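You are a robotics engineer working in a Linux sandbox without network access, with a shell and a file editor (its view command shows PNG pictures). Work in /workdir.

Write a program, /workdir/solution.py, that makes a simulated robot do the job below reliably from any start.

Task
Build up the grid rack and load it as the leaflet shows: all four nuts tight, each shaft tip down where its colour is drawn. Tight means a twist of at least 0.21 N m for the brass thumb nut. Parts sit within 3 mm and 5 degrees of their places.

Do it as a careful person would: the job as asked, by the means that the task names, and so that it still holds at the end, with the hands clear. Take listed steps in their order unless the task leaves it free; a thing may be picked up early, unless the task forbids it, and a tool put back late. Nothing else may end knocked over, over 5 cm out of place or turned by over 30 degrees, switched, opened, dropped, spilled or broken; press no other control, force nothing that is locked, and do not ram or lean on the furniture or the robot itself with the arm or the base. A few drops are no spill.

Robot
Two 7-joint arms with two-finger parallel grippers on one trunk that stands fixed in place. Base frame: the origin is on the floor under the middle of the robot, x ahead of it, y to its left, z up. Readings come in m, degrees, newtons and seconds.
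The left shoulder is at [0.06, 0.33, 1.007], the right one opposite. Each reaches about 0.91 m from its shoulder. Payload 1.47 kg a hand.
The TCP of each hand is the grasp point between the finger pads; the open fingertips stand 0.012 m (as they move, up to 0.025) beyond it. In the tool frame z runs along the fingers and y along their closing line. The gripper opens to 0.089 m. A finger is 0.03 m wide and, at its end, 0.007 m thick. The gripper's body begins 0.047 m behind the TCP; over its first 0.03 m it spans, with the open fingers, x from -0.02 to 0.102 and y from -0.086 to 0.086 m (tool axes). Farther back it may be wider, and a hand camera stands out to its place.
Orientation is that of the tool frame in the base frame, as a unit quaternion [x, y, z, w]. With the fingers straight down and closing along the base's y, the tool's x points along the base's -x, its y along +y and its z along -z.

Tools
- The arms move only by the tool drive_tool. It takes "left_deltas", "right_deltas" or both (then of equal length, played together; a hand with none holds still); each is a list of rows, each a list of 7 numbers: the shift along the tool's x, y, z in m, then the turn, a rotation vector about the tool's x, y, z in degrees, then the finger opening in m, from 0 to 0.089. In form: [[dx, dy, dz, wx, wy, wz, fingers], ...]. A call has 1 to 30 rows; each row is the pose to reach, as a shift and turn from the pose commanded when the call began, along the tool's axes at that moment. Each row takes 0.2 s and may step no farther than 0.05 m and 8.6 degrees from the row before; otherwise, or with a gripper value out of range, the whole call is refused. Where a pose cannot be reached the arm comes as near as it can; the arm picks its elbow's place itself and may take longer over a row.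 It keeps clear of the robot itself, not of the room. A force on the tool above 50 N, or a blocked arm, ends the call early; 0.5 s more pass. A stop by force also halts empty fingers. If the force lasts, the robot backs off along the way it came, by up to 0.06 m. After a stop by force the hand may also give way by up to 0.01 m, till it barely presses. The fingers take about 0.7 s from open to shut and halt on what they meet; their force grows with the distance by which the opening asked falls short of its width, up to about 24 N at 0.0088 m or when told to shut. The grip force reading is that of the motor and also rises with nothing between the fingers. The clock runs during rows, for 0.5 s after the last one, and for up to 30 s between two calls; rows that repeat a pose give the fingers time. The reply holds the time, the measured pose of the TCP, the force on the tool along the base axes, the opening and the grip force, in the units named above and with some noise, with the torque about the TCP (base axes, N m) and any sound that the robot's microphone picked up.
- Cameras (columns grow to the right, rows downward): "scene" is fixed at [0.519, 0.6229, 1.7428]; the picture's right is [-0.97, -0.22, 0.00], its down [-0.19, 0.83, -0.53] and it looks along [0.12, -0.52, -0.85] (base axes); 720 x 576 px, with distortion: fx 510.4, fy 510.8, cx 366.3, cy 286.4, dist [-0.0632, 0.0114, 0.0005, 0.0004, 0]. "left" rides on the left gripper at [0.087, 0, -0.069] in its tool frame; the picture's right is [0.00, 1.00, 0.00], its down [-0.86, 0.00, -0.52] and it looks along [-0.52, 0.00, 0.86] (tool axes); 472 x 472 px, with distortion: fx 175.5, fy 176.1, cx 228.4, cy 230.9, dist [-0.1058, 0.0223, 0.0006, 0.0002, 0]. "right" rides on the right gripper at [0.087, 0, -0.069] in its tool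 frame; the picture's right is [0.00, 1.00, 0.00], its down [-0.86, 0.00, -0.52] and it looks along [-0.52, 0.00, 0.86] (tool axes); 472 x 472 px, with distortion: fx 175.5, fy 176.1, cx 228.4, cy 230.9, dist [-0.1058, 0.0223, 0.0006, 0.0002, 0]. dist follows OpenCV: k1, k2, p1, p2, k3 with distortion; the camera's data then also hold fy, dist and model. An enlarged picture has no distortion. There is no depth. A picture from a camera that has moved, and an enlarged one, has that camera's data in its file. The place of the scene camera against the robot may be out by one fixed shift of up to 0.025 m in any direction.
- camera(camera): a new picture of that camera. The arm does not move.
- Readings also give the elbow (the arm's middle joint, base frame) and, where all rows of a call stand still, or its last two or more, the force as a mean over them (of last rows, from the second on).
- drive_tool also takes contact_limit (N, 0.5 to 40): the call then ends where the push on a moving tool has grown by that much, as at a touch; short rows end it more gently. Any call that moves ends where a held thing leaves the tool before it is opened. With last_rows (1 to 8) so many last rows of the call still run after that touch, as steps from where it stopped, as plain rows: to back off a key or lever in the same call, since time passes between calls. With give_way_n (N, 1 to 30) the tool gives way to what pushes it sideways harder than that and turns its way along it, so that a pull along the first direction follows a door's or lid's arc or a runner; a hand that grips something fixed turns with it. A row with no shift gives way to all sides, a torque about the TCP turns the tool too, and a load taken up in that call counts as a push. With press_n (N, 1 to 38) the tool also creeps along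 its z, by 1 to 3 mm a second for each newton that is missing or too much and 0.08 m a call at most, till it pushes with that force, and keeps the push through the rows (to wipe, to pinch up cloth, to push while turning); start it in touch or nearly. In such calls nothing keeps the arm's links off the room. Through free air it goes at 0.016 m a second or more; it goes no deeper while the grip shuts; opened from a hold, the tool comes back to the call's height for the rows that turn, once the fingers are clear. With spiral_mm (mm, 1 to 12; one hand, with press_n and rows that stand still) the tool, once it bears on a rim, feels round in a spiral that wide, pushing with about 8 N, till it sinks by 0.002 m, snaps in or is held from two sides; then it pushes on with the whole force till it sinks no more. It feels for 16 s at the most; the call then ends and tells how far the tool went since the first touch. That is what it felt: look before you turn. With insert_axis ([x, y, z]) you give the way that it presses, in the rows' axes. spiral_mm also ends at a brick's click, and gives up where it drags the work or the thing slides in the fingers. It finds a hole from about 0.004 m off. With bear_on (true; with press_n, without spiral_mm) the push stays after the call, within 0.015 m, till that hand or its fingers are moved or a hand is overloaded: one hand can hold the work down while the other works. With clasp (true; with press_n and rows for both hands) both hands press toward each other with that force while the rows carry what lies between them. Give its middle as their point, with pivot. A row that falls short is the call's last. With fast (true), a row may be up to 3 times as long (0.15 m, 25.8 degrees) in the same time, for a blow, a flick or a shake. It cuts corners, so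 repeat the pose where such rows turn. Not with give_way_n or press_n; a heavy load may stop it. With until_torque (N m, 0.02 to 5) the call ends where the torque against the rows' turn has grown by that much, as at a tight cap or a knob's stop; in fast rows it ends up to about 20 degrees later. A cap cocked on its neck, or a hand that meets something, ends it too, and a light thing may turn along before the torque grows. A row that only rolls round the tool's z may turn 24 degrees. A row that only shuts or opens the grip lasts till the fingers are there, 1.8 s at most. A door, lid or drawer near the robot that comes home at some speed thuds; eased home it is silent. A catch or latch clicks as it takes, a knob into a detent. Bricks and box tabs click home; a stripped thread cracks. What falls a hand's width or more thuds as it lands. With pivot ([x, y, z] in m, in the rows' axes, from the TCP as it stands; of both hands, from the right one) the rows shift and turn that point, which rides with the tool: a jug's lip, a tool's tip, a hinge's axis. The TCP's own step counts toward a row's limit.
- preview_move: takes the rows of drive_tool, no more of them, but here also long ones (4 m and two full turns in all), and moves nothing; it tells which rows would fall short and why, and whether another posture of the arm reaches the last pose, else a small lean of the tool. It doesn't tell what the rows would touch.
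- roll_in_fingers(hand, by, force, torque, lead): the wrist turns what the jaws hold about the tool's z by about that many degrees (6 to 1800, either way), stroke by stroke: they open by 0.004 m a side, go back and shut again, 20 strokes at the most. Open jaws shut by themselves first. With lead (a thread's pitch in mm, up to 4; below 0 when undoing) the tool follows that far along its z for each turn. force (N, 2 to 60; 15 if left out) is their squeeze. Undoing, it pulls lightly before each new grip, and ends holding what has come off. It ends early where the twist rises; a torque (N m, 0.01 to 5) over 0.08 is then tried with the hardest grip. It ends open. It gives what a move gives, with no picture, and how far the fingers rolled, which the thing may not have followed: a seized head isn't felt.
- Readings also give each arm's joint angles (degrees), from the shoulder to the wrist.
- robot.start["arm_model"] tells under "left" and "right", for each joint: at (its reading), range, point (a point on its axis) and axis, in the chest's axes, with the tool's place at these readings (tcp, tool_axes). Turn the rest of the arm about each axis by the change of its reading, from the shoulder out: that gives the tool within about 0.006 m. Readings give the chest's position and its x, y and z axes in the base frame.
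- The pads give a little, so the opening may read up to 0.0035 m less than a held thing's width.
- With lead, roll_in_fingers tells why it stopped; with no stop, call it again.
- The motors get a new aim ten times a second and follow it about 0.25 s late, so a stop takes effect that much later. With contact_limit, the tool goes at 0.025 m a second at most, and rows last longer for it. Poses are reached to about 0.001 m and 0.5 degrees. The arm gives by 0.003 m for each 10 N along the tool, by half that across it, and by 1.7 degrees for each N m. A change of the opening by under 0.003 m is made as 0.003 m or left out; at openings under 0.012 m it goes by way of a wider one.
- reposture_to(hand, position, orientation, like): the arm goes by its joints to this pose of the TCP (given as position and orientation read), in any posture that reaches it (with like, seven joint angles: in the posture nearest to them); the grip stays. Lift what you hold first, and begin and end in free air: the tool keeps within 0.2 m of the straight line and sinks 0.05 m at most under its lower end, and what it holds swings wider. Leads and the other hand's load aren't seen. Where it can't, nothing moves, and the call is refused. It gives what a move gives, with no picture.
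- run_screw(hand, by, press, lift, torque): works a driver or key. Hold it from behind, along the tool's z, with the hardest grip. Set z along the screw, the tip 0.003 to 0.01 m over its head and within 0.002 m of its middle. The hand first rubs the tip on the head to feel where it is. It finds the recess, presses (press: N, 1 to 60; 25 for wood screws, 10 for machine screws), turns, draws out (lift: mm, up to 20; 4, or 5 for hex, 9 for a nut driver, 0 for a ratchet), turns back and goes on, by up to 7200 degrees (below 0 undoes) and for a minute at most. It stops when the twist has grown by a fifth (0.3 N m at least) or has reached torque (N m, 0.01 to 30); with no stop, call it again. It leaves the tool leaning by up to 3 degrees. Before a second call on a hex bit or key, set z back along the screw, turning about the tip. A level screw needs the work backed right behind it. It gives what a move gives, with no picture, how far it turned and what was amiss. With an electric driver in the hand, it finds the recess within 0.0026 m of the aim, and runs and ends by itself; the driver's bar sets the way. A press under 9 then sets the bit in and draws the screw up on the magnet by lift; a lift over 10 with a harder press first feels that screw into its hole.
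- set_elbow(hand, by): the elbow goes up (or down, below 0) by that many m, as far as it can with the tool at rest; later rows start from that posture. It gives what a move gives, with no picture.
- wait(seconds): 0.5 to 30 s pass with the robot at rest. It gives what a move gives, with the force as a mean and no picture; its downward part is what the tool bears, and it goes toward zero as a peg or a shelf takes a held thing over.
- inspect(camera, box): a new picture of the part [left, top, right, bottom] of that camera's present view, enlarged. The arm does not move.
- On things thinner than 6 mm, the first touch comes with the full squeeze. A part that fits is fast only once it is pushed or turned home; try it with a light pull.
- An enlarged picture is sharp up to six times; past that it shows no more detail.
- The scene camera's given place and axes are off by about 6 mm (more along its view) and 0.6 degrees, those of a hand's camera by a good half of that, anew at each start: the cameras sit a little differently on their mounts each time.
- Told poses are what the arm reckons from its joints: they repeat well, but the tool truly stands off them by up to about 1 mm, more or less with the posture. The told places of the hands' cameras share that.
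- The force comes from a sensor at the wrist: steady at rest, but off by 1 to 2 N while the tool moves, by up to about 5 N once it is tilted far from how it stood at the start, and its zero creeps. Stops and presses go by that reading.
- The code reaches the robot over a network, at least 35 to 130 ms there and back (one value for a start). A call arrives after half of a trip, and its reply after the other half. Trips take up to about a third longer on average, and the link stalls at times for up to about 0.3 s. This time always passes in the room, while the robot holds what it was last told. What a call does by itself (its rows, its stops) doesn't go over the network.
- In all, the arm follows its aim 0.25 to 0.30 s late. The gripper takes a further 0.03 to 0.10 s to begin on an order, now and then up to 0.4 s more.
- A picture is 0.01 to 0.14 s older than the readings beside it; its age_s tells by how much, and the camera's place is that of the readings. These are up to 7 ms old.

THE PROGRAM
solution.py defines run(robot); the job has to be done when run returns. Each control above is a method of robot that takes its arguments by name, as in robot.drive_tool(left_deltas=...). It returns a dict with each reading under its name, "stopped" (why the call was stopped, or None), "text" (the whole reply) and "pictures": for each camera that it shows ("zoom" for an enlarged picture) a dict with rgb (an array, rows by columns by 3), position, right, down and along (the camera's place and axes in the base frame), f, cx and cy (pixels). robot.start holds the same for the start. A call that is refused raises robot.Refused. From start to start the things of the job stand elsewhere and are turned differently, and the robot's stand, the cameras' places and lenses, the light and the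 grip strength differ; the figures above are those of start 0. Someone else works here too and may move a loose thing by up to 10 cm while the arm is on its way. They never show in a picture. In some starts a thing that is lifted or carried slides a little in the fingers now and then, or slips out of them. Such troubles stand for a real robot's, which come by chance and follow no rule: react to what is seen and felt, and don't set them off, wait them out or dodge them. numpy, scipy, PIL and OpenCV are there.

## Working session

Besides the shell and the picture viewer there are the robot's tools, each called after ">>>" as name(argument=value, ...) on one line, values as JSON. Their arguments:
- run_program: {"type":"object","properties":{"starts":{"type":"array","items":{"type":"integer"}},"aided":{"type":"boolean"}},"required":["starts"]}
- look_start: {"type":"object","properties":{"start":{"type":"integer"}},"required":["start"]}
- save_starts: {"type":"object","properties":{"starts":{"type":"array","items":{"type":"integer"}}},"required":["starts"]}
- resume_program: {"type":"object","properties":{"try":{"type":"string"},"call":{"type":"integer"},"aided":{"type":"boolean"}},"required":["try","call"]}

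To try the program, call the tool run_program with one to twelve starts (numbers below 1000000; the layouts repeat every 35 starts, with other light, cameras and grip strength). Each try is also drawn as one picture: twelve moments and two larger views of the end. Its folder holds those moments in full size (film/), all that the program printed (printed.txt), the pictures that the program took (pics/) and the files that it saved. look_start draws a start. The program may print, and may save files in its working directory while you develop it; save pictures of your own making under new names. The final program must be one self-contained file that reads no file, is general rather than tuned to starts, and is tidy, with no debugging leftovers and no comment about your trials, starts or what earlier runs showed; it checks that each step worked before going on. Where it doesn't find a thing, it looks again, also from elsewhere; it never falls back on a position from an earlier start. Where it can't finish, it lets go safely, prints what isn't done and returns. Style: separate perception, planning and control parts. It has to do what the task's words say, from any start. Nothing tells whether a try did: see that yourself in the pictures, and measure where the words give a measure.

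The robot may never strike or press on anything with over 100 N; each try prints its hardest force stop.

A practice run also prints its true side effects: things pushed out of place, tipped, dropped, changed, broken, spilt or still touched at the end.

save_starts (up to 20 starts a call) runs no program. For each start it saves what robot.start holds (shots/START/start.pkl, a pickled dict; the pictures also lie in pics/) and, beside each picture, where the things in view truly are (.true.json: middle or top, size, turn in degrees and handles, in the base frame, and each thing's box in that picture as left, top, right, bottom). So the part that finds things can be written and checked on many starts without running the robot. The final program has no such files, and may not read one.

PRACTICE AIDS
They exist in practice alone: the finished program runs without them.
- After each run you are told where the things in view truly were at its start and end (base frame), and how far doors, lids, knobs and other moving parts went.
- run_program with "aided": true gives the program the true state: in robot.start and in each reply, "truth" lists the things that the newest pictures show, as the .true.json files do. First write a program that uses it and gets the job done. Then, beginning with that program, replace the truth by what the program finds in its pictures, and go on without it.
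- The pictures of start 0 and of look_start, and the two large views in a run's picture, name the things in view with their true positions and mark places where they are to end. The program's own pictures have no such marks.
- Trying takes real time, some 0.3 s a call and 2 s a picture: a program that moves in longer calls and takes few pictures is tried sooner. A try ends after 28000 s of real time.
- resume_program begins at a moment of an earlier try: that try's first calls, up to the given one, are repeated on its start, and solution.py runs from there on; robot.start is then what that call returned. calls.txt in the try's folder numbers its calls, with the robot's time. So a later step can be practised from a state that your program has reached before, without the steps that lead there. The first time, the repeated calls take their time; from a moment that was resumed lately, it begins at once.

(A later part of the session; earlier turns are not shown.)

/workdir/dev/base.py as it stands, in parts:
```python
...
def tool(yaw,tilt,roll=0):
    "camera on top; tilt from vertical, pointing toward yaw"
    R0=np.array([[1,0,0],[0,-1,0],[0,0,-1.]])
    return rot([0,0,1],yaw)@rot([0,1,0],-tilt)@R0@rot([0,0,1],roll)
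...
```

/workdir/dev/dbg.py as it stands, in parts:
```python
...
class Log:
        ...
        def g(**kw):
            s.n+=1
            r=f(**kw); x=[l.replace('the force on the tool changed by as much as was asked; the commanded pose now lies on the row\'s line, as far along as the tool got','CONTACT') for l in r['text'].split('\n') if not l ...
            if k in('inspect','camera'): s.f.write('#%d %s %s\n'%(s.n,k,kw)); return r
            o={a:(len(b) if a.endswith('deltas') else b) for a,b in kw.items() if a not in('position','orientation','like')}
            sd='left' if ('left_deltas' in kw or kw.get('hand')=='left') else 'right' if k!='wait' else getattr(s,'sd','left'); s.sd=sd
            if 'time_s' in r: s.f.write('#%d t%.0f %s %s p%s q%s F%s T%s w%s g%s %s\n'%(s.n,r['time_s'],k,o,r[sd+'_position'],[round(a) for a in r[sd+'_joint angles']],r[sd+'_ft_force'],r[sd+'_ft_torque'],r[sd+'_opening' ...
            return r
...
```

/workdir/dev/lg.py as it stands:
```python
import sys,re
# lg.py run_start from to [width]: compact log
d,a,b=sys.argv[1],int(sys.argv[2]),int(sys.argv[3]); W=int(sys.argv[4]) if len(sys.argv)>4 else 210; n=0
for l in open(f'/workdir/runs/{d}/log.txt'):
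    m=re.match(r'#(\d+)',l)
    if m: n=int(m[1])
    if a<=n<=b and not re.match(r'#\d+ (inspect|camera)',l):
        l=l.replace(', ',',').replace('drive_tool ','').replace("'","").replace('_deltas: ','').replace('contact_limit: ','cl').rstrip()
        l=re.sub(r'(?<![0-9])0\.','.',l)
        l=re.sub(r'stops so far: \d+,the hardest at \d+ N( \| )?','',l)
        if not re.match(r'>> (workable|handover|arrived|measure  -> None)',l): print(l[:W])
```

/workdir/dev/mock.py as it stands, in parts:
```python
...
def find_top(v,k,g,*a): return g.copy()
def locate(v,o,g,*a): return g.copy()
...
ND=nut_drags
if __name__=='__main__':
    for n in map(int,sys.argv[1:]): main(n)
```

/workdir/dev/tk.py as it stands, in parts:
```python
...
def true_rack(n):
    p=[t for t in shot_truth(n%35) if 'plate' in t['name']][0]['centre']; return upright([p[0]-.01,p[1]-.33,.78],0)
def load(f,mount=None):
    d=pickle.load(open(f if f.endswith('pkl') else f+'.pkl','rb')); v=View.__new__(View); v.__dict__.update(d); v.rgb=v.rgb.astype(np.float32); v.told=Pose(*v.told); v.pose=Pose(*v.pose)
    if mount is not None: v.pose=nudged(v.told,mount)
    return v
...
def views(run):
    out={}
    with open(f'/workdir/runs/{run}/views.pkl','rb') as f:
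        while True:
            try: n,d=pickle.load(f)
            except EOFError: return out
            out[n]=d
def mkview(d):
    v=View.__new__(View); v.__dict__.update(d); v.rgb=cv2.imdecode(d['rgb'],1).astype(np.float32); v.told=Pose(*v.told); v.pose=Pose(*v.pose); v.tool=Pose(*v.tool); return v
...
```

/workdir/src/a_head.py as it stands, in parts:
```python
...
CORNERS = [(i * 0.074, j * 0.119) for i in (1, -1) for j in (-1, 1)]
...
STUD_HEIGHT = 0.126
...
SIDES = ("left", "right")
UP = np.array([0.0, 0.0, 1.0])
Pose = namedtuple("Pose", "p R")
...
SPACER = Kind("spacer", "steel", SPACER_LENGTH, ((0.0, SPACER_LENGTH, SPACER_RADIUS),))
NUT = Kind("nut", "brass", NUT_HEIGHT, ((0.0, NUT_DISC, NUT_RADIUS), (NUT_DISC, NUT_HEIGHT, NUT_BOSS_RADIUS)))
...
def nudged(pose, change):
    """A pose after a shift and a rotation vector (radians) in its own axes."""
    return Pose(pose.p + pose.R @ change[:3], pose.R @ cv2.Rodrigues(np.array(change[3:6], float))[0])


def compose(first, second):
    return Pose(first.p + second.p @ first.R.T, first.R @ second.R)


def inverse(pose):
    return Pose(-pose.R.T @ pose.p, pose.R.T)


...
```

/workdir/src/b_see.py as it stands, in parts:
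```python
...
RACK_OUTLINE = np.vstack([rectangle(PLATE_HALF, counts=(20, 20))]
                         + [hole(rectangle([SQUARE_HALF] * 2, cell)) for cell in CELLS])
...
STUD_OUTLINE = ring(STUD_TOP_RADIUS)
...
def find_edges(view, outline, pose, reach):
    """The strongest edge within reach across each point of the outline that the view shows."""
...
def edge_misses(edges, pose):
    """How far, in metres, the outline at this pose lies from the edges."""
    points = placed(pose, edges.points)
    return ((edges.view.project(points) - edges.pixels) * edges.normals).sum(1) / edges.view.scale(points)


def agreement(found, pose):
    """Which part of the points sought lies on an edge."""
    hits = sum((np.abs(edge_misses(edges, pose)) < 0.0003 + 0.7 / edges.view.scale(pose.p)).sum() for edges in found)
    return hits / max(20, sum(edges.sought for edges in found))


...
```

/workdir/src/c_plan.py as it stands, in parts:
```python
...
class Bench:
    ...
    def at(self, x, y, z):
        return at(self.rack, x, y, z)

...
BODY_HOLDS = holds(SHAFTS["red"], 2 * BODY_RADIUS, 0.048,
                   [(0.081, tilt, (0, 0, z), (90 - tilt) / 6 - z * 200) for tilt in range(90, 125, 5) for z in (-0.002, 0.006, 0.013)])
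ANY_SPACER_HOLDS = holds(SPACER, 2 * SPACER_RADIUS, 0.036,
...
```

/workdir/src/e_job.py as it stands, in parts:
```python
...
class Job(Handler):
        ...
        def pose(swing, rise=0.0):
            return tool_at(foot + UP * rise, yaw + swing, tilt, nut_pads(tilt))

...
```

```bash
cd /workdir && sed -i 's/\[(0.081, tilt, (0, 0, z)/[(0.074, tilt, (0, 0, z)/' src/c_plan.py && grep -n "0.074, tilt" src/c_plan.py && (python3 dev/mock.py 0 1 2 3 4 5 6 7 8 9 > /tmp/m1.txt 2>&1 & python3 dev/mock.py 10 11 12 13 14 15 16 17 18 19 > /tmp/m2.txt 2>&1; wait); cat /tmp/m1.txt /tmp/m2.txt | cut -c1-170
```

```text
451:                   [(0.074, tilt, (0, 0, z), (90 - tilt) / 6 - z * 200) for tilt in range(90, 125, 5) for z in (-0.002, 0.006, 0.013)])
458:                        [(0.074, tilt, (0, 0, z), -z * 200) for tilt in (-90, -75, -60, -45, 90, 105, 120, 135) for z in (0.006, 0.013)])
start 0 [0.72 0.08 0.78]
   done t=731 repostures 23 flipped [] picks lllllrlrlrrrrrr cpu 35
start 1 [ 0.77 -0.02  0.78]
   CLOSE start_nut_1 right move gap -4 (60..7) other 471 [ 0.885 -0.225  0.816]
   CLOSE start_nut_1 right move gap -0 (6..34) other 506 [ 0.816 -0.146  0.957]
   done t=722 repostures 18 flipped ['fit_spacer_2', 'start_nut_2'] picks rllllrlrrrrrrrr cpu 47
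start 2 [0.72 0.08 0.78]
   done t=724 repostures 23 flipped [] picks lllllrlllrrrrrr cpu 32
start 3 [0.72 0.08 0.78]
   done t=739 repostures 24 flipped ['start_nut_2', 'start_nut_3'] picks lllllllrlrrrrrr cpu 46
start 4 [0.72 0.08 0.78]
   drag [('left', array([0.02, 0.  , 0.  ]))]
   found nut [ 0.13   0.022 -0.025] lean 3
   found nut [-0.145  0.096 -0.025] lean 0
   done t=799 repostures 26 flipped [] picks llllllllrlrrrrrr cpu 45
start 5 [0.72 0.03 0.78]
   done t=717 repostures 21 flipped ['fit_spacer_1'] picks lllllrlllrrrrrr cpu 29
start 6 [0.72 0.08 0.78]
   done t=727 repostures 22 flipped ['start_nut_1'] picks lllllrllrrrrrrr cpu 31
start 7 [0.72 0.03 0.78]
   done t=716 repostures 21 flipped ['fit_spacer_1'] picks lllllrlllrrrrrr cpu 30
start 8 [ 0.72 -0.02  0.78]
   done t=711 repostures 17 flipped ['fit_spacer_1', 'fit_spacer_2', 'start_nut_3'] picks lllllrlrrrrrrrr cpu 16
start 9 [0.77 0.08 0.78]
   done t=685 repostures 17 flipped ['fit_spacer_1', 'fit_spacer_2'] picks lllllllllrrrrrr cpu 12
start 10 [0.72 0.03 0.78]
   done t=722 repostures 20 flipped ['fit_spacer_1', 'start_nut_1', 'start_nut_3', 'start_nut_4'] picks lllllrlllrrrrrr cpu 46
start 11 [0.72 0.08 0.78]
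   done t=736 repostures 23 flipped [] picks lllllrlrlrrrrrr cpu 36
start 12 [0.72 0.08 0.78]
   drag [('left', array([0.031, 0.026, 0.   ]))]
   CLOSE move_the_nuts_out_from_behind_the_rack left feel gap -1 (11..-1) other 574 [0.865 0.213 0.776]
   CLOSE move_the_nuts_out_from_behind_the_rack left feel gap -1 (-1..19) other 572 [0.896 0.238 0.776]
   found nut [ 0.178  0.145 -0.026] lean 0
   CLOSE start_nut_4 left move gap -1 (60..5) other 566 [0.889 0.232 0.815]
   CLOSE start_nut_4 left move gap 1 (8..15) other 579 [0.706 0.287 0.781]
   done t=761 repostures 23 flipped [] picks lllllllllrrrrrr cpu 61
start 13 [0.72 0.03 0.78]
   done t=700 repostures 18 flipped ['fit_spacer_1'] picks lllllllllrrrrrr cpu 31
start 14 [0.72 0.08 0.78]
   done t=736 repostures 22 flipped [] picks lllllrlrlrrrrrr cpu 30
start 15 [0.72 0.13 0.78]
   done t=721 repostures 20 flipped [] picks lllllrlllrrrrrr cpu 16
start 16 [0.72 0.13 0.78]
   done t=701 repostures 19 flipped [] picks lllllllllrrrrrr cpu 14
start 17 [0.72 0.08 0.78]
   done t=728 repostures 22 flipped [] picks lllllrlrlrrrrrr cpu 14
start 18 [0.72 0.03 0.78]
   drag [('left', array([ 0.01 , -0.017,  0.   ]))]
   CLOSE move_the_nuts_out_from_behind_the_rack left feel gap -5 (3..-4) other 571 [0.837 0.149 0.772]
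   CLOSE move_the_nuts_out_from_behind_the_rack left feel gap -4 (-4..8) other 565 [0.847 0.132 0.772]
   found nut [ 0.12   0.082 -0.025] lean 3
   drag [('left', array([ 0.007, -0.039,  0.   ]))]
   CLOSE move_the_nuts_out_from_behind_the_rack left feel gap -2 (4..-2) other 450 [0.836 0.108 0.78 ]
   CLOSE move_the_nuts_out_from_behind_the_rack left feel gap -2 (-2..-1) other 453 [0.843 0.068 0.78 ]
   CLOSE move_the_nuts_out_from_behind_the_rack left move gap -1 (-1..21) other 467 [0.843 0.068 0.81 ]
   found nut [ 0.127  0.043 -0.025] lean 3
   found nut [-0.145 -0.032 -0.025] lean 0
   done t=858 repostures 26 flipped ['fit_spacer_1'] picks llllllrlrlrrrrrr cpu 24
start 19 [0.72 0.08 0.78]
   found nut [-0.145  0.096 -0.025] lean 0
   done t=750 repostures 22 flipped [] picks llllllrlllrrrrrr cpu 16
```

```bash
cd /workdir && ls runs/023_start9 | head -20; python3 - <<'E'
exec(open('/workdir/dev/tk.py').read())
V=views('023_start9'); last={}
for n,d in V.items():
    if n>max(V)-40:
        for t in d['truth']: last[t['name'],tuple(np.round(t['centre'][:2],2))]=(n,t)
for k,(n,t) in sorted(last.items()): print(n,t['name'],t['centre'],t['yaw'],t['tilt'])
print(V[max(V)]['rack'])
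print(V[max(V)]['truth'][0])
E
grep -n "calibrate" runs/023_*/log.txt | cut -c1-200
```

```text
bench.pkl
calls.txt
film
film.png
log.txt
pics
printed.txt
solution.py
views.pkl
890 blue banded shaft [0.728, 0.084, 0.848] 114.0 2
890 blue banded shaft [0.811, 0.083, 0.848] 118.0 0
890 blue banded shaft [0.812, 0.16, 0.848] 123.0 0
890 brass thumb nut [0.696, -0.039, 0.897] 155.0 0
890 brass thumb nut [0.696, 0.199, 0.897] 87.0 0
890 brass thumb nut [0.844, -0.039, 0.897] -114.0 0
890 brass thumb nut [0.844, 0.199, 0.897] 64.0 0
890 grid plate [0.771, 0.081, 0.888] -90.0 0
890 leaflet [1.014, 0.022, 0.873] -84.0 0
854 red banded shaft [0.721, 0.161, 0.99] 113.0 6
851 red banded shaft [0.727, -0.115, 0.91] 77.0 5
890 red banded shaft [0.73, 0.002, 0.848] 108.0 0
890 red banded shaft [0.728, 0.162, 0.848] 114.0 0
890 red banded shaft [0.813, 0.003, 0.848] 110.0 0
890 tall spacer [0.696, -0.04, 0.834] -130.0 0
890 tall spacer [0.696, 0.199, 0.834] -122.0 0
890 tall spacer [0.844, -0.039, 0.834] -115.0 0
890 tall spacer [0.845, 0.199, 0.834] -100.0 0
(array([0.7717, 0.0801, 0.7796]), array([[ 1.    , -0.0032,  0.    ],
       [ 0.0032,  1.    ,  0.    ],
       [ 0.    ,  0.    ,  1.    ]]))
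{'name': 'grid plate', 'centre': [0.771, 0.081, 0.888], 'size': [0.27, 0.18, 0.003], 'yaw': -90.0, 'tilt': 0, 'foot_top_z': [0.887, 0.89]}
runs/023_start0/log.txt:18:>> calibrate  -> [arr P([719.3,80.9,780.5] z[0.0,0.0,1.0]) 0.9728] 0.2s
runs/023_start0/log.txt:48:>> calibrate  -> [arr P([719.6,79.0,779.4] z[0.0,0.0,1.0]) 0.9888] 0.2s
runs/023_start1/log.txt:20:>> calibrate  -> [arr P([770.0,-19.7,780.2] z[0.0,0.0,1.0]) 0.9182] 0.2s
runs/023_start1/log.txt:46:>> calibrate  -> [arr P([771.0,-19.2,780.1] z[0.0,0.0,1.0]) 0.9162] 0.2s
runs/023_start15/log.txt:18:>> calibrate  -> [arr P([719.8,130.5,780.5] z[0.0,0.0,1.0]) 0.9465] 0.3s
runs/023_start15/log.txt:44:>> calibrate  -> [arr P([720.7,130.1,779.8] z[0.0,0.0,1.0]) 0.9382] 0.3s
runs/023_start18/log.txt:20:>> calibrate  -> [arr P([719.1,30.0,779.6] z[0.0,0.0,1.0]) 0.9554] 0.2s
runs/023_start18/log.txt:50:>> calibrate  -> [arr P([720.4,29.6,779.5] z[0.0,0.0,1.0]) 0.9457] 0.2s
runs/023_start4/log.txt:18:>> calibrate  -> [arr P([719.5,80.4,780.6] z[0.0,0.0,1.0]) 0.9419] 0.3s
runs/023_start4/log.txt:48:>> calibrate  -> [arr P([719.8,80.9,779.2] z[0.0,0.0,1.0]) 0.8862] 0.2s
runs/023_start5/log.txt:18:>> calibrate  -> [arr P([719.1,30.0,779.5] z[0.0,0.0,1.0]) 0.9196] 0.2s
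runs/023_start5/log.txt:46:>> calibrate  -> [arr P([721.0,31.6,780.0] z[0.0,0.0,1.0]) 0.8973] 0.3s
runs/023_start8/log.txt:20:>> calibrate  -> [arr P([719.6,-19.2,779.8] z[0.0,0.0,1.0]) 0.9881] 0.2s
runs/023_start8/log.txt:50:>> calibrate  -> [arr P([720.5,-20.3,780.1] z[0.0,0.0,1.0]) 0.9315] 0.2s
runs/023_start9/log.txt:18:>> calibrate  -> [arr P([771.7,79.0,779.9] z[0.0,0.0,1.0]) 0.8577] 0.3s
runs/023_start9/log.txt:46:>> calibrate  -> [arr P([771.7,80.1,779.6] z[0.0,0.0,1.0]) 0.9115] 0.2s
```

```bash
cd /workdir && python3 dev/lg.py 023_start9 255 300 190
```

```text
#255 t588 {right10} p[.8414,-.044,.9184] q[-9,69,52,56,-24,30,-34] F[-4.7,-.2,.5] T[-.05,-.07,.06] w.0276 g27.6
#256 t591 {right8,until_torque: .2622} p[.8406,-.0395,.9187] q[31,58,-14,56,-32,30,60] F[-.8,-4.0,-.2] T[.0,.13,.23] w.0271 g27.7
#257 t595 {right10} p[.8414,-.0441,.9185] q[-9,69,52,56,-24,30,-35] F[-4.1,-.1,.6] T[.01,.02,.19] w.0276 g28.0
#258 t597 {right8,until_torque: .266} p[.841,-.0397,.9188] q[32,58,-16,56,-29,29,59] F[.4,-2.6,.0] T[-.04,.17,.17] w.0271 g27.2
#259 t601 {right10} p[.8415,-.044,.9181] q[-8,69,51,56,-22,30,-35] F[-3.9,.5,-.2] T[.0,.04,.11] w.0276 g27.9
#260 t604 {right8,until_torque: .26504999999999995} p[.8413,-.0394,.9188] q[31,58,-14,56,-31,30,59] F[.4,-2.6,-.3] T[-.06,.11,.23] w.0271 g28.0
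#261 t607 {right10} p[.8415,-.0441,.9182] q[-9,69,52,56,-24,30,-34] F[-4.5,-.4,.0] T[.02,-.04,.17] w.0276 g27.9
#262 t610 {right8,until_torque: .26504999999999995} p[.8413,-.0396,.9189] q[31,58,-14,56,-31,30,60] F[1.9,-2.6,-.2] T[.05,.07,.26] w.0271 g27.9
#263 t614 {right10} p[.842,-.0437,.9187] q[-9,69,52,56,-24,30,-34] F[-2.9,.5,.5] T[.03,.07,.08] w.0276 g27.4
#264 t615 {right8,until_torque: .2603} p[.8408,-.0425,.9185] q[-2,59,33,66,-27,16,-5] F[-1.2,.6,1.7] T[-.02,.12,-.03] w.0276 g28.1 stopped in row 3 (right hand): the torque grew by the amoun
#265 t618 {right5} p[.8421,-.0434,.9183] q[-9,69,52,56,-24,30,-34] F[-3.0,.1,.0] T[.0,-.1,.13] w.0276 g28.3
#266 t621 {right8,until_torque: .26885} p[.8412,-.0395,.9186] q[33,59,-17,56,-28,30,59] F[.3,-4.0,.0] T[.05,.12,.25] w.0271 g28.1
#267 t624 {right10} p[.842,-.0431,.9185] q[-8,68,51,56,-22,29,-35] F[-2.4,.8,.3] T[-.01,.04,.08] w.0276 g28.1
#268 t628 {right8,until_torque: .26695} p[.8415,-.0398,.9187] q[34,59,-18,56,-26,30,57] F[.0,-3.9,-.2] T[-.04,.06,.2] w.0271 g27.7
#269 t632 {right10} p[.8421,-.0435,.9187] q[-8,68,50,56,-21,29,-35] F[-2.9,.2,.4] T[.02,.11,.1] w.0276 g27.6
#270 t635 {right8,until_torque: .2622} p[.8416,-.0397,.919] q[34,59,-20,56,-24,29,57] F[3.8,-4.0,.1] T[-.1,.18,.18] w.0271 g27.5
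#271 t639 {right10} p[.8422,-.0431,.9182] q[-8,68,49,56,-20,29,-36] F[-2.1,.6,.4] T[.01,.03,.14] w.0276 g27.8
#272 t642 {right8,until_torque: .2641} p[.8419,-.0396,.9186] q[35,59,-21,56,-22,28,56] F[.0,-4.3,.3] T[-.07,.21,.23] w.0271 g27.6
#273 t644 {right5} p[.841,-.0401,.918] q[13,54,10,68,-21,11,14] F[.7,.0,-.3] T[.03,.04,.02] w.0372 g.1
#274 t647 {right5} p[.8405,-.0402,.9522] q[12,51,11,67,-20,15,13] F[1.0,-.1,-.1] T[.02,.08,.05] w.0372 g.1
   T ll spacer [.844,-.039,.834] yaw -115.0 tilt 0 [.78,.887]
   T thumb nut [.844,-.039,.897] yaw -112.0 tilt 0 [.89,.905]
>> find_top [nut [845.3,-40.2,903.9]] -> [845.5,-39.5,907.6] .0s
!! tighten the nut is not tight on the grid plate
#276 t650 {right9} p[.8406,-.0397,1.0123] q[12,48,13,63,-19,22,11] F[1.1,-.1,-.1] T[.03,.1,.04] w.0372 g.0
== tighten [[.074 -.119 .124]]
>> turning_axes  -> [20.25 48 30] .1s
#277 t651 {right5} p[.8353,-.044,.9551] q[12,50,11,69,-20,15,12] F[.9,.0,-.3] T[.02,.06,.03] w.0372 g.0
   T ll spacer [.844,-.039,.834] yaw -115.0 tilt 0 [.78,.887]
   T thumb nut [.844,-.039,.897] yaw -112.0 tilt 0 [.89,.905]
>> locate [[845.3,-40.2,905.9]] -> [845.6,-39.5,905.9] .0s
#279 t653 {right4} p[.8364,-.0428,.9546] q[13,50,11,69,-20,14,13] F[.9,.1,-.1] T[.02,.07,.03] w.0372 g.1
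#280 t655 {right9,cl4.0} p[.8366,-.0426,.9196] q[13,52,9,70,-21,10,14] F[.8,-.3,.2] T[.03,.09,.06] w.0372 g.1
#281 t658 {right6} p[.8392,-.0467,.9195] q[-8,66,48,58,-18,28,-36] F[-1.7,-.3,.1] T[.01,.05,.11] w.0281 g28.6
#282 t661 {right8,until_torque: .2717} p[.8374,-.039,.9188] q[36,58,-21,58,-23,28,57] F[2.7,.1,.3] T[-.05,.17,.2] w.0276 g27.8
#283 t664 {right10} p[.8393,-.0462,.9189] q[-9,67,49,58,-20,28,-36] F[1.0,2.3,-.3] T[.05,-.05,.05] w.0276 g28.2
#284 t666 {right8,until_torque: .26789999999999997} p[.8388,-.0438,.9189] q[0,58,30,67,-22,14,-8] F[.4,1.3,-.2] T[.23,.14,-.12] w.0271 g28.0 stopped in row 3 (right hand): the torque grew by
#285 t668 {right5} p[.8402,-.0454,.919] q[-9,67,49,58,-20,28,-36] F[-1.6,.5,.2] T[-.02,-.06,.07] w.0276 g28.1
#286 t670 {right8,until_torque: .26695} p[.8388,-.0391,.9192] q[36,58,-22,58,-21,28,55] F[2.4,-2.7,.1] T[.1,.14,.24] w.0271 g27.7
#287 t674 {right10} p[.8405,-.0453,.9187] q[-8,67,48,57,-18,29,-37] F[-1.8,.1,-.1] T[-.08,-.05,.15] w.0276 g28.0
#288 t675 {right8,until_torque: .266} p[.84,-.0438,.9186] q[-3,60,35,66,-20,16,-16] F[1.3,1.4,.0] T[.09,.08,-.07] w.0276 g27.5 stopped in row 3 (right hand): the torque grew by the amount as
#289 t678 {right4} p[.8402,-.0452,.9185] q[-8,67,48,58,-19,28,-37] F[-3.1,-1.7,.4] T[-.01,.09,.22] w.0276 g28.0
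#290 t680 {right8,until_torque: .266} p[.8392,-.0394,.9187] q[36,59,-23,58,-20,27,55] F[2.5,-2.8,-.2] T[.02,.06,.23] w.0271 g27.8
#291 t683 {right10} p[.8406,-.0451,.9192] q[-8,67,48,58,-17,28,-37] F[-1.0,.5,.7] T[.0,.06,.16] w.0276 g28.1
#292 t686 {right8,until_torque: .26695} p[.8391,-.0395,.9188] q[37,59,-24,58,-19,27,54] F[1.9,.7,.2] T[-.13,.19,-.14] w.0271 g27.7 stopped in row 8 (right hand): the torque grew by the amoun
#293 t690 {right10} p[.84,-.0455,.9188] q[-8,66,48,58,-17,28,-38] F[-5.1,.3,1.2] T[-.04,.02,.16] w.0276 g28.0
#294 t692 {right8,until_torque: .266} p[.8393,-.0396,.9191] q[37,59,-25,58,-18,27,54] F[.4,.6,.1] T[-.09,.18,.1] w.0271 g27.8
#295 t696 {right10} p[.8399,-.0457,.9185] q[-8,66,47,58,-16,28,-38] F[-6.3,.6,.1] T[.01,-.01,.09] w.0276 g27.8
#296 t699 {right8,until_torque: .2641} p[.8397,-.0395,.9186] q[38,59,-26,58,-16,27,53] F[.5,.5,.1] T[.25,.03,.12] w.0271 g27.7 stopped in row 8 (right hand): the torque grew by the amount as
#297 t702 {right10} p[.8404,-.0452,.9192] q[-8,66,47,58,-16,28,-38] F[-4.1,2.1,1.2] T[.02,.08,.11] w.0276 g27.4
#298 t706 {right8,until_torque: .2603} p[.8397,-.0395,.9188] q[38,59,-26,58,-15,27,53] F[1.1,1.2,.1] T[.08,.06,.28] w.0271 g28.1
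#299 t709 {right10} p[.8402,-.0454,.9186] q[-7,66,46,58,-15,28,-38] F[-2.4,2.7,.1] T[.03,.11,.0] w.0276 g28.0
#300 t711 {right8,until_torque: .266} p[.8399,-.0397,.9188] q[38,60,-27,58,-14,27,53] F[-.8,.6,.0] T[-.02,.17,.19] w.0271 g27.4
```

```bash
cd /workdir && grep -n "tighten\|turning_axes" runs/023_start9/log.txt | head; python3 dev/lg.py 023_start9 160 170 170;  python3 dev/lg.py 023_start9 225 254 130 | grep until | cut -c1-6,60-; cat dev/x8.py | head -20; tail -5 runs/023_start9/printed.txt
```

```text
262:== tighten [[0.074 -0.119 0.124]]
264:>> turning_axes  -> [20.25 48 30] 0.1s
387:!! tighten the nut is not tight on the grid plate
389:== tighten [[0.074 -0.119 0.124]]
390:>> turning_axes  -> [20.25 48 30] 0.1s
474:== tighten [[0.074 0.119 0.124]]
475:>> turning_axes  -> [-9.453 40 35] 0.1s
600:== tighten [[-0.074 -0.119 0.124]]
602:>> turning_axes  -> [24.48 10 55] 0.2s
730:== tighten [[-0.074 0.119 0.124]]
#160 t312 {right22} p[.836,-.0435,.9546] q[10,50,15,68,-28,16,18] F[.3,-.5,.1] T[.06,.05,.06] w.0367 g.0
   T ll spacer [.844,-.039,.834] yaw -115.0 tilt 0 [.78,.887]
   T thumb nut [.844,-.039,.905] yaw -80.0 tilt 0 [.897,.912]
>> locate [[845.3,-40.2,905.9]] -> [845.4,-39.2,905.9] .0s
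#162 t314 {right9,cl4.0} p[.8367,-.0424,.9197] q[10,53,14,69,-29,12,19] F[.2,.0,.2] T[.01,.05,.01] w.0367 g.2
#163 t317 {right6} p[.8391,-.0468,.9195] q[-10,68,52,58,-24,29,-34] F[-.3,.0,.1] T[.04,-.01,.09] w.0276 g28.1
#164 t319 {right8,until_torque: .26695} p[.8364,-.0389,.9197] q[31,57,-13,58,-32,30,60] F[.8,-1.5,.0] T[.05,.06,.01] w.0276 g27.8
#165 t322 {right10} p[.8394,-.0462,.9194] q[-10,68,53,58,-25,29,-33] F[.8,.3,.1] T[.08,.03,.1] w.0271 g28.2
#166 t325 {right8,until_torque: .26789999999999997} p[.8367,-.039,.9194] q[32,57,-14,58,-33,30,61] F[1.7,-1.3,.0] T[.04,.07,.0] w.0271 g28.0
#167 t329 {right10} p[.8394,-.0467,.9192] q[-10,68,53,58,-25,29,-33] F[.0,.0,.0] T[.04,.03,.1] w.0276 g28.1
#168 t331 {right8,until_torque: .26695} p[.8366,-.0388,.9196] q[31,57,-14,58,-33,30,61] F[-2.4,-2.5,.0] T[.07,.03,.02] w.0276 g27.3
#169 t335 {right10} p[.8393,-.0466,.921] q[-10,68,53,58,-25,30,-33] F[-1.8,1.1,1.1] T[.04,.0,.08] w.0276 g28.2
#170 t337 {right8,until_torque: .26789999999999997} p[.8365,-.0391,.9209] q[33,57,-16,58,-30,30,60] F[-2.6,-1.0,.4] T[.02,.14,.0] w.0276 g27.5
#226 t8] q[31,58,-14,56,-32,30,61] F[-1.4,-2.5,.6] T[.07,.2,-.01] w.0276 g27.
#228 t] q[32,58,-16,56,-29,30,59] F[-.7,-3.5,1.4] T[.11,.21,-.02] w.0276 g27.
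#230 t,-.0395,.919] q[31,58,-14,56,-32,30,60] F[-1.5,-2.0,-.1] T[.03,.14,-.02
#232 tq[32,58,-16,56,-29,30,59] F[-.9,-2.6,-.1] T[.07,.15,-.03] w.0276 g28.0
#234 t4] q[32,58,-15,56,-30,30,59] F[2.8,-1.9,.0] T[.03,.08,.14] w.0276 g27.9
#236 t q[32,58,-14,56,-31,30,59] F[2.6,-2.1,.1] T[.01,.1,.23] w.0276 g28.0
#238 t q[31,58,-13,56,-32,31,60] F[3.3,-2.5,.2] T[.06,.08,.21] w.0276 g27.8
#240 t q[32,58,-15,56,-30,30,59] F[1.7,-2.7,.3] T[.11,.08,.26] w.0276 g27.5
#242 t9] q[31,58,-14,56,-31,30,60] F[2.5,-2.0,-.1] T[.03,.05,.27] w.0276 g28.
#244 t,-.0394,.9188] q[31,58,-14,56,-32,30,60] F[.1,-2.8,.2] T[.0,.15,.21] w.
#246 t7] q[31,58,-14,56,-31,30,60] F[.7,-3.2,.1] T[.04,.13,.23] w.0276 g28.0
#248 t1] q[31,58,-14,56,-32,30,60] F[-1.9,-3.7,-.1] T[.09,.14,.29] w.0276 g28
#250 t-.0397,.9193] q[32,58,-16,56,-29,29,59] F[1.9,-2.8,.3] T[.07,.09,.29] w
#252 t] q[31,58,-14,56,-31,30,59] F[.5,-2.9,.0] T[-.04,.2,.19] w.0271 g27.8
#254 t9] q[31,58,-14,56,-31,30,60] F[1.0,-2.9,.0] T[-.05,.18,.21] w.0271 g28.
def run(robot):
    J=Job(Log(robot)); L,R=J.hands['left'],J.hands['right']
    def snap(name):
        v=J.eyes['left'].zoom(at(R.pose,0,0,-.06),.13)
        pickle.dump(dict(v.__dict__,told=tuple(v.told),pose=tuple(v.pose),other=tuple(R.pose),w=R.opening),open(name+'.pkl','wb'))
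    J.bench.fixtures={}
    c=np.array([.55,-.03,1.0])
    J.park('left')
    P=tool_at(c,75,90)@1 if 0 else tool_at(c,60,90)
    R.travel([P],.089)
    lens=at(P,0,0,-.06)+UP*.26
    L.travel([tool_at(lens,-40,31,CAMERA_IN_TOOL)],.089)
    for k,w in enumerate((.089,.0226)):
        R.fingers(w); snap('top%d'%k)
    R.glide(Pose(P.p,P.R@rotation(UP,85)),angle=8); snap('side')
    R.glide(Pose(P.p,P.R@rotation(UP,170)),angle=8); snap('under')
!275 nut is not tight on grid plate
end 15
```

```bash
cd /workdir && grep -n "== tighten\|turning_axes\|== install" runs/023_start8/log.txt | sed -n 6,22p; awk '/== tighten/{c++} c==3' runs/023_start8/log.txt | grep -v "^#.*right_deltas': [0-9]*}" | sed -n '1,7p' | cut -c1-200; awk '/== tighten/{c++} c==3' runs/023_start8/log.txt | grep -B8 -A3 "== install" | head -14 | cut -c1-220
```

```text
198:== install [grid plate [0 0 0.109] method]
238:== install [nut [0.074 -0.119 0.124] method]
271:== tighten [[0.074 -0.119 0.124]]
272:>> turning_axes  -> [14.64 30 45] 0.1s
339:== install [nut [0.074 0.119 0.124] method]
373:== tighten [[0.074 0.119 0.124]]
374:>> turning_axes  -> [-17.49 30 45] 0.1s
444:== install [nut [-0.074 -0.119 0.124] method]
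478:== tighten [[-0.074 -0.119 0.124]]
479:>> turning_axes  -> [18.12 0 65] 0.2s
533:== install [nut [-0.074 0.119 0.124] method]
568:== tighten [[-0.074 0.119 0.124]]
570:>> turning_axes  -> [-21.48 0 65] 0.1s
622:== install [red shaft [0.0413 -0.0792 0.158] method]
647:== install [red shaft [0.0413 -0.0792 0.158] method]
658:== install [red shaft [0.0413 -0.0792 0.158] method]
667:== install [red shaft [0.0413 -0.0792 0.158] method]
== tighten [[-0.074 -0.119 0.124]]
>> turning_axes  -> [18.12 0 65] 0.2s
#327 t813 reposture_to {'hand': 'right'} p[0.6454, -0.1378, 1.0795] q[18, 33, 1, 52, 0, 95, 0] F[1.4, 1.3, 0.3] T[-0.16, 0.21, -0.01] w0.0367 g0.0 stops so far: 1, the hardest at 50 N
#329 inspect {'camera': 'right', 'box': [198, 222, 257, 281]}
   T ll spacer [0.647, -0.139, 0.834] yaw -129.0 tilt 0 [0.78, 0.887]
   T thumb nut [0.646, -0.139, 0.905] yaw -61.0 tilt 0 [0.897, 0.912]
>> locate [[645.6, -138.2, 905.8]] -> [643.0,-138.9,905.8] 0.0s
#368 t992 drive_tool {'right_deltas': 4} p[0.6463, -0.1398, 0.9171] q[5, 32, 17, 83, -10, 66, -60] F[0.5, 1.2, 0.5] T[-0.13, 0.01, 0.05] w0.0275 g27.8 stops so far: 1, the hardest at 50 N
#369 t994 drive_tool {'right_deltas': 17, 'until_torque': 0.2641} p[0.646, -0.1396, 0.917] q[8, 32, 14, 83, -8, 66, -44] F[1.0, 1.1, 0.1] T[-0.11, 0.18, -0.1] w0.0275 g27.8 stops so far: 1, the hardest at 50 N | stopped 
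#370 t997 drive_tool {'right_deltas': 8} p[0.6464, -0.1394, 0.9169] q[13, 31, 6, 83, -3, 66, 2] F[1.1, 1.1, -0.4] T[-0.15, 0.16, 0.01] w0.0376 g0.1 stops so far: 1, the hardest at 50 N
#371 t999 drive_tool {'right_deltas': 5} p[0.6459, -0.1397, 0.9518] q[14, 30, 6, 79, -3, 71, 1] F[1.2, 0.9, -0.1] T[-0.12, 0.16, 0.01] w0.0376 g0.0 stops so far: 1, the hardest at 50 N
#372 inspect {'camera': 'right', 'box': [196, 220, 255, 279]}
   T ll spacer [0.647, -0.139, 0.834] yaw -129.0 tilt 0 [0.78, 0.887]
   T thumb nut [0.646, -0.139, 0.897] yaw -78.0 tilt 0 [0.89, 0.905]
>> find_top [nut [645.6, -138.2, 903.8]] -> [643.5,-138.6,902.1] 0.1s
== install [nut [-0.074 0.119 0.124] method]
>> arrived  -> False 0.0s
>> arrived  -> False 0.0s
>> workable  -> [G(right P([580.7,-120.0,771.3] z[0.664,0.242,-0.707]) sp15.0 m11.0) [P([580.7,-120.0,816.3] z[0.664,0.242,-0.707]) P([580.7,-120.0,771.3] z[0.664,0.242,-0.707]) P([580.7,-120.0,816.3] z[0.664,0.242,-0.70
```

```bash
cd /workdir && cat > dev/cal1.py <<'E'
exec(open('/workdir/dev/tk.py').read())
import sys
for run in sys.argv[1:]:
    n=int(run.split('start')[1]); rack=true_rack(n); V=views(run)
    side={int(m[1]):m[2] for l in open(f'/workdir/runs/{run}/log.txt') for m in [re.match(r"#(\d+) (?:inspect|camera) \{'camera': '(\w+)'",l)] if m}
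    out={s:[] for s in SIDES}
    for k,d in V.items():
        if d['args'] and abs(d['args'][1]-.015)<1e-9:
            v=mkview(d); g=d['args'][0]; t=min((at(rack,*c,STUD_HEIGHT) for c in CORNERS),key=lambda p:np.linalg.norm(p-g))
            p=locate(v,STUD_OUTLINE,t,.005)
            if p is not None:
                e=(p-t)@v.pose.R; out[side[k]].append('%d:%.0f(%.1f %.1f)'%(k,np.degrees(np.arccos(-v.tool.R[2,2])),e[0]*1e3,e[1]*1e3))
    for s in SIDES:
        ks=[k for k in V if side[k]==s]; m=compose(inverse(Pose(*V[ks[-1]]['told'])),Pose(*V[ks[-1]]['pose']))
        print(run,s[0],'mount',(m.p*1e3).round(1),Rotation.from_matrix(m.R).as_rotvec(degrees=True).round(2),' '.join(out[s][:9]))
E
python3 dev/cal1.py 023_start{0,1,4,5,8,9,15}
```

```text
023_start0 l mount [-0.4  1.6  7.4] [-0.27 -0.15  0.31] 58:51(-0.0 -1.5) 77:52(0.2 -1.2) 95:52(0.0 -1.3)
023_start0 r mount [0.9 1.7 2.5] [-0.15 -0.17  0.11] 
023_start1 l mount [2.2 3.3 2. ] [ 0.35  0.1  -0.03] 81:52(-1.2 -2.0) 100:52(-1.4 -1.0) 120:52(-1.0 -1.0) 288:45(-1.1 -1.3) 299:40(-1.0 -0.6) 468:0(-1.1 1.1)
023_start1 r mount [0.7 2.3 8.6] [-0.07  0.13 -0.13] 53:52(0.0 -1.1) 170:35(-0.5 -0.2) 181:40(-0.4 0.1) 392:45(-0.3 -0.8) 403:0(-0.6 1.8) 457:45(-0.5 -1.0)
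023_start4 l mount [-1.5  2.7  5.2] [-0.25 -0.07  0.33] 201:52(-3.0 -0.7)
023_start4 r mount [ 0.4 -1.5 -0.6] [-0.02  0.07 -0.16] 
023_start5 l mount [ 0.5 -3.1  9.8] [-0.4   0.05  0.36] 54:51(-2.1 -1.1) 74:52(-2.0 -1.2) 93:52(-2.1 -0.8) 121:51(-1.9 -1.0) 259:45(-1.5 -1.2) 270:30(-1.9 0.4) 338:45(-2.2 -0.8) 412:45(-1.9 -1.2) 422:0(-2.0 1.9)
023_start5 r mount [-0.9  0.3  7.7] [0.06 0.06 0.23] 165:50(-0.3 -0.3) 181:30(-0.4 1.1) 350:0(-0.4 2.5)
023_start8 l mount [-0.2 -1.8  2.9] [-0.24  0.07  0.18] 59:52(-0.9 -1.5) 79:52(-0.6 -1.5) 99:52(-0.9 -1.2) 117:51(-0.8 -1.3) 237:45(-0.6 -1.3) 246:30(-0.6 -0.2) 394:0(-0.8 1.1)
023_start8 r mount [-0.2 -0.1  7.8] [ 0.32 -0.22  0.21] 157:25(-1.3 0.6) 168:30(-1.0 0.6) 316:45(-1.0 -0.8) 329:0(-1.0 2.3) 383:45(-1.4 -1.1)
023_start9 l mount [ 3.6 -0.2 -1.7] [-0.27 -0.14 -0.4 ] 53:51(-0.6 -2.6) 74:51(-0.3 -2.4) 92:52(-0.2 -2.3) 111:52(0.1 -2.2) 151:45(-0.1 -2.6) 323:45(-0.3 -2.4) 339:40(-0.3 -1.6) 423:50(-0.1 -2.9) 509:45(0.0 -2.5)
023_start9 r mount [ 1.6 -2.6  2.1] [-0.08  0.11  0.3 ] 161:48(0.7 -1.2) 278:48(1.0 -1.3) 442:10(0.9 0.6)
023_start15 l mount [-0.5 -0.1 -7.9] [-0.2  -0.02 -0.38] 51:52(-0.3 -2.0) 86:52(0.7 -1.3) 125:52(0.1 -1.1) 152:51(0.7 -1.2)
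023_start15 r mount [-6.1 -0.2  3.2] [ 0.04 -0.09 -0.35] 
```

```bash
cd /workdir && cat > dev/cal2.py <<'E'
exec(open('/workdir/dev/tk.py').read())
import sys
RUNS=['023_start%d'%n for n in (0,1,4,5,8,9,15)]
DATA=[]
if not os.path.exists('/tmp/cal.pkl'):
  for run in RUNS:
    n=int(run.split('start')[1]); V=views(run)
    side={int(m[1]):m[2] for l in open(f'/workdir/runs/{run}/log.txt') for m in [re.match(r"#(\d+) (?:inspect|camera) \{'camera': '(\w+)'",l)] if m}
    for s in SIDES:
        ks=[k for k in V if side[k]==s]; st=[V[k] for k in ks if V[k]['args'] and abs(V[k]['args'][1]-.015)<1e-9]
        if st: DATA.append((n,s,[V[k] for k in ks[:6]],st))
  pickle.dump(DATA,open('/tmp/cal.pkl','wb'))
DATA=pickle.load(open('/tmp/cal.pkl','rb'))
def cal(views,rack,outl,spread0=(0.004,.004,.004)):
    change = np.zeros(10)
    spread = np.array(list(spread0) + [0.008] * 3 + [0.05] * 3 + [0.1])
    def apply(trial):
        for view in views: view.pose = nudged(view.told, trial[:6] * spread[:6])
        return nudged(rack, np.insert(trial[6:] * spread[6:], 3, [0, 0]))
    for span in (0.012, 0.008, 0.005, 0.003, 0.002, 0.0015):
        pose = apply(change)
        found = [find_edges(view, outl(view,pose), pose, span) for view in views]
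        def misses(trial):
            moved = apply(trial)
            return np.concatenate([edge_misses(edges, moved) * 4 / span for edges in found] + [0.5 * trial])
        change = least_squares(misses, change, loss="cauchy", xtol=1e-5, ftol=1e-5).x
    pose = apply(change)
    return change[:6] * spread[:6], pose, agreement(found, pose)
def away(O,k=.08):
    def f(view,pose):
        toward = (view.pose.p - pose.p) @ pose.R - O[:, :3]
        return O[(toward * np.cross(O[:, 3:], UP)).sum(1) < k * toward[:, 2]]
    return f
def ev(outl,show=False,H=STUD_HEIGHT,**kw):
    E=[]
    for n,s,cv,st in DATA:
        rack=true_rack(n); m,r,q=cal([mkview(d) for d in cv],rack,outl,**kw); row=[]
        for d in st:
            v=mkview(d); v.pose=nudged(v.told,m); g=d['args'][0]; t=min((at(rack,*c,H) for c in CORNERS),key=lambda p:np.linalg.norm(p-g))
            p=locate(v,STUD_OUTLINE,t,.005)
            if p is not None: row.append([np.degrees(np.arccos(-v.tool.R[2,2])),*((p-t)@v.pose.R)[:2]*1e3])
        E+=row
        if show: print(n,s[0],(m[:3]*1e3).round(1),((r.p-rack.p)*1e3).round(1),'%.2f'%q,' '.join('%.0f(%.1f %.1f)'%tuple(x) for x in row[:7]))
    E=np.array(E); hi=E[:,0]>38
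    print('mean hi',E[hi,1:].mean(0),'lo',E[E[:,0]<15,1:].mean(0),'sd',E[hi,1:].std(0),'max',np.abs(E[:,1:]).max(0))
if __name__=='__main__':
    ev(lambda v,p:RACK_OUTLINE)
    ev(away(RACK_OUTLINE),True)
    ev(away(RACK_OUTLINE,0.0))
E
python3 dev/cal2.py
```

```text
mean hi [-0.671  -1.3787] lo [-0.62    1.4373] sd [0.8828 0.6479] max [2.9946 2.9322]
0 l [-0.5  1.1  6.9] [-0.4 -1.  -0.3] 0.98 51(-0.2 -1.5) 52(-0.0 -1.3) 52(-0.1 -1.4)
1 l [2.1 3.1 2.1] [ 1.1  0.8 -0.1] 0.91 52(-1.2 -2.1) 52(-1.4 -1.1) 52(-1.1 -1.1) 45(-1.2 -1.5) 40(-1.1 -0.7) 0(-1.2 0.9)
1 r [0.7 2.1 8.7] [0.  0.3 0. ] 0.94 52(0.0 -1.2) 35(-0.5 -0.3) 40(-0.3 -0.1) 45(-0.3 -0.9) 0(-0.5 1.7) 45(-0.5 -1.1)
4 l [-1.4  1.5  4.8] [-0.2  0.9 -0.9] 0.94 52(-3.0 -1.0)
5 l [ 0.6 -4.3  9.5] [ 1.   1.6 -0.3] 0.94 51(-2.4 -1.5) 52(-2.3 -1.5) 52(-2.4 -1.2) 51(-2.2 -1.4) 45(-1.7 -1.8) 30(-2.1 -0.2) 45(-2.4 -1.5)
5 r [-0.8 -0.5  7.5] [-0.9 -0.  -0.6] 0.94 50(-0.2 -0.7) 30(-0.3 0.7) 0(-0.4 2.0)
8 l [-0.1 -2.8  2.7] [ 0.5 -0.3 -0.2] 0.93 52(-0.9 -1.8) 52(-0.6 -1.8) 52(-0.9 -1.5) 51(-0.8 -1.5) 45(-0.6 -1.8) 30(-0.6 -0.7) 0(-0.8 0.5)
8 r [-0.2 -0.5  7.5] [-0.4  0.7 -0.2] 0.98 25(-1.2 0.5) 30(-1.0 0.5) 45(-1.0 -1.0) 0(-1.0 2.1) 45(-1.4 -1.2)
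9 l [ 3.7 -1.3 -2. ] [ 1.6  0.1 -0.5] 0.95 51(-0.5 -2.9) 51(-0.3 -2.7) 52(-0.2 -2.6) 52(0.1 -2.6) 45(-0.0 -3.1) 45(-0.2 -3.0) 40(-0.2 -2.1)
9 r [ 1.8 -2.9  2.1] [ 1.8 -1.  -0.4] 0.94 48(0.9 -1.4) 48(1.2 -1.5) 10(1.1 0.3)
15 l [-0.5 -1.1 -8.2] [ 0.7  0.  -0.4] 0.97 52(-0.3 -2.3) 52(0.6 -1.6) 52(0.0 -1.4) 51(0.7 -1.6)
mean hi [-0.7128 -1.678 ] lo [-0.5952  1.0264] sd [0.9547 0.7194] max [3.0305 3.4691]
mean hi [-0.7083 -1.7394] lo [-0.5975  0.8715] sd [0.9287 0.7125] max [3.0195 3.5376]
```

```bash
cd /workdir && cat > dev/cal3.py <<'E'
exec(open('/workdir/dev/tk.py').read())
import sys
for run in sys.argv[1:]:
    n=int(run.split('start')[1]); V=views(run)
    side={int(m[1]):m[2] for l in open(f'/workdir/runs/{run}/log.txt') for m in [re.match(r"#(\d+) (?:inspect|camera) \{'camera': '(\w+)'",l)] if m}
    out={s:[] for s in SIDES}
    for k,d in V.items():
        for kind in SPACER,NUT:
          if d['args'] and abs(d['args'][1]-kind.stretches[0][2]-.012)<1e-9:
            v=mkview(d); g=d['args'][0]; p=find_top(v,kind,g,.008,.012)
            if p is not None:
                T=[t for t in d['truth'] if kind.name in t['name'] and np.linalg.norm(np.array(t['centre'])[:2]-g[:2])<.01]
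                e=(p-v.tool.p)@v.tool.R*1e3
                tt=(np.array(T[0]['centre'])+UP*kind.length/2-v.tool.p)@v.tool.R*1e3 if T and T[0]['tilt']<1 else [0,0,0]
                out[side[k]].append('%s(%.1f %.1f %.1f|%.0f %.0f %.0f)'%(kind.name[0],*e,*tt))
    for s in SIDES:
        if out[s]: print(run[-2:],s[0],' '.join(out[s][:5]))
E
python3 dev/cal3.py 023_start{0,1,4,5,8,9,15}
```

```text
t0 l s(11.0 0.2 -8.4|10 -0 -9) s(12.0 0.3 -9.2|11 0 -9) s(-7.7 0.6 1.6|0 0 0)
t1 l s(11.0 -1.3 -9.3|10 0 -9) s(11.8 -1.4 -9.5|11 0 -10) s(11.6 -0.8 -10.1|10 1 -10) n(-6.2 -1.5 18.0|0 0 0)
t1 r s(12.1 -0.5 -10.6|11 -0 -10) n(-7.7 -1.0 16.9|0 0 0) n(-6.5 -0.6 17.8|-6 -0 17) n(-6.0 -0.8 18.6|-6 0 18)
t4 l s(12.1 -2.3 -9.9|0 0 0)
t5 l s(12.7 -1.6 -10.0|10 1 -10) s(11.7 -1.3 -10.2|10 1 -10) s(12.3 -1.4 -10.5|11 1 -10) s(12.1 -1.2 -10.0|11 1 -9) n(-6.2 -1.3 17.1|0 0 0)
t5 r n(-5.5 -0.6 19.0|-5 0 19)
t8 l s(12.7 -1.1 -11.1|0 0 0) s(11.8 -0.9 -9.0|10 -1 -9) s(11.8 -1.3 -9.9|10 -0 -9) s(12.1 -1.0 -10.1|10 0 -10) n(-6.7 -0.7 18.0|-7 -1 17)
t8 r n(-7.9 -0.8 16.5|0 0 0) n(-5.4 -1.1 18.0|-6 -0 17) n(-6.8 -1.3 19.4|0 0 0)
t9 l s(12.4 1.1 -9.7|0 0 0) s(11.9 0.8 -10.5|10 1 -11) s(12.6 0.9 -9.8|10 1 -10) s(13.3 1.2 -9.8|11 1 -10) n(-5.8 0.7 17.2|-7 1 15)
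15 l s(12.5 1.1 -10.3|11 1 -11) s(12.2 1.5 -10.1|0 0 0) s(12.8 1.2 -9.6|11 1 -10) s(13.9 3.1 -10.0|13 2 -10) s(11.5 1.2 -8.7|10 1 -9)
```

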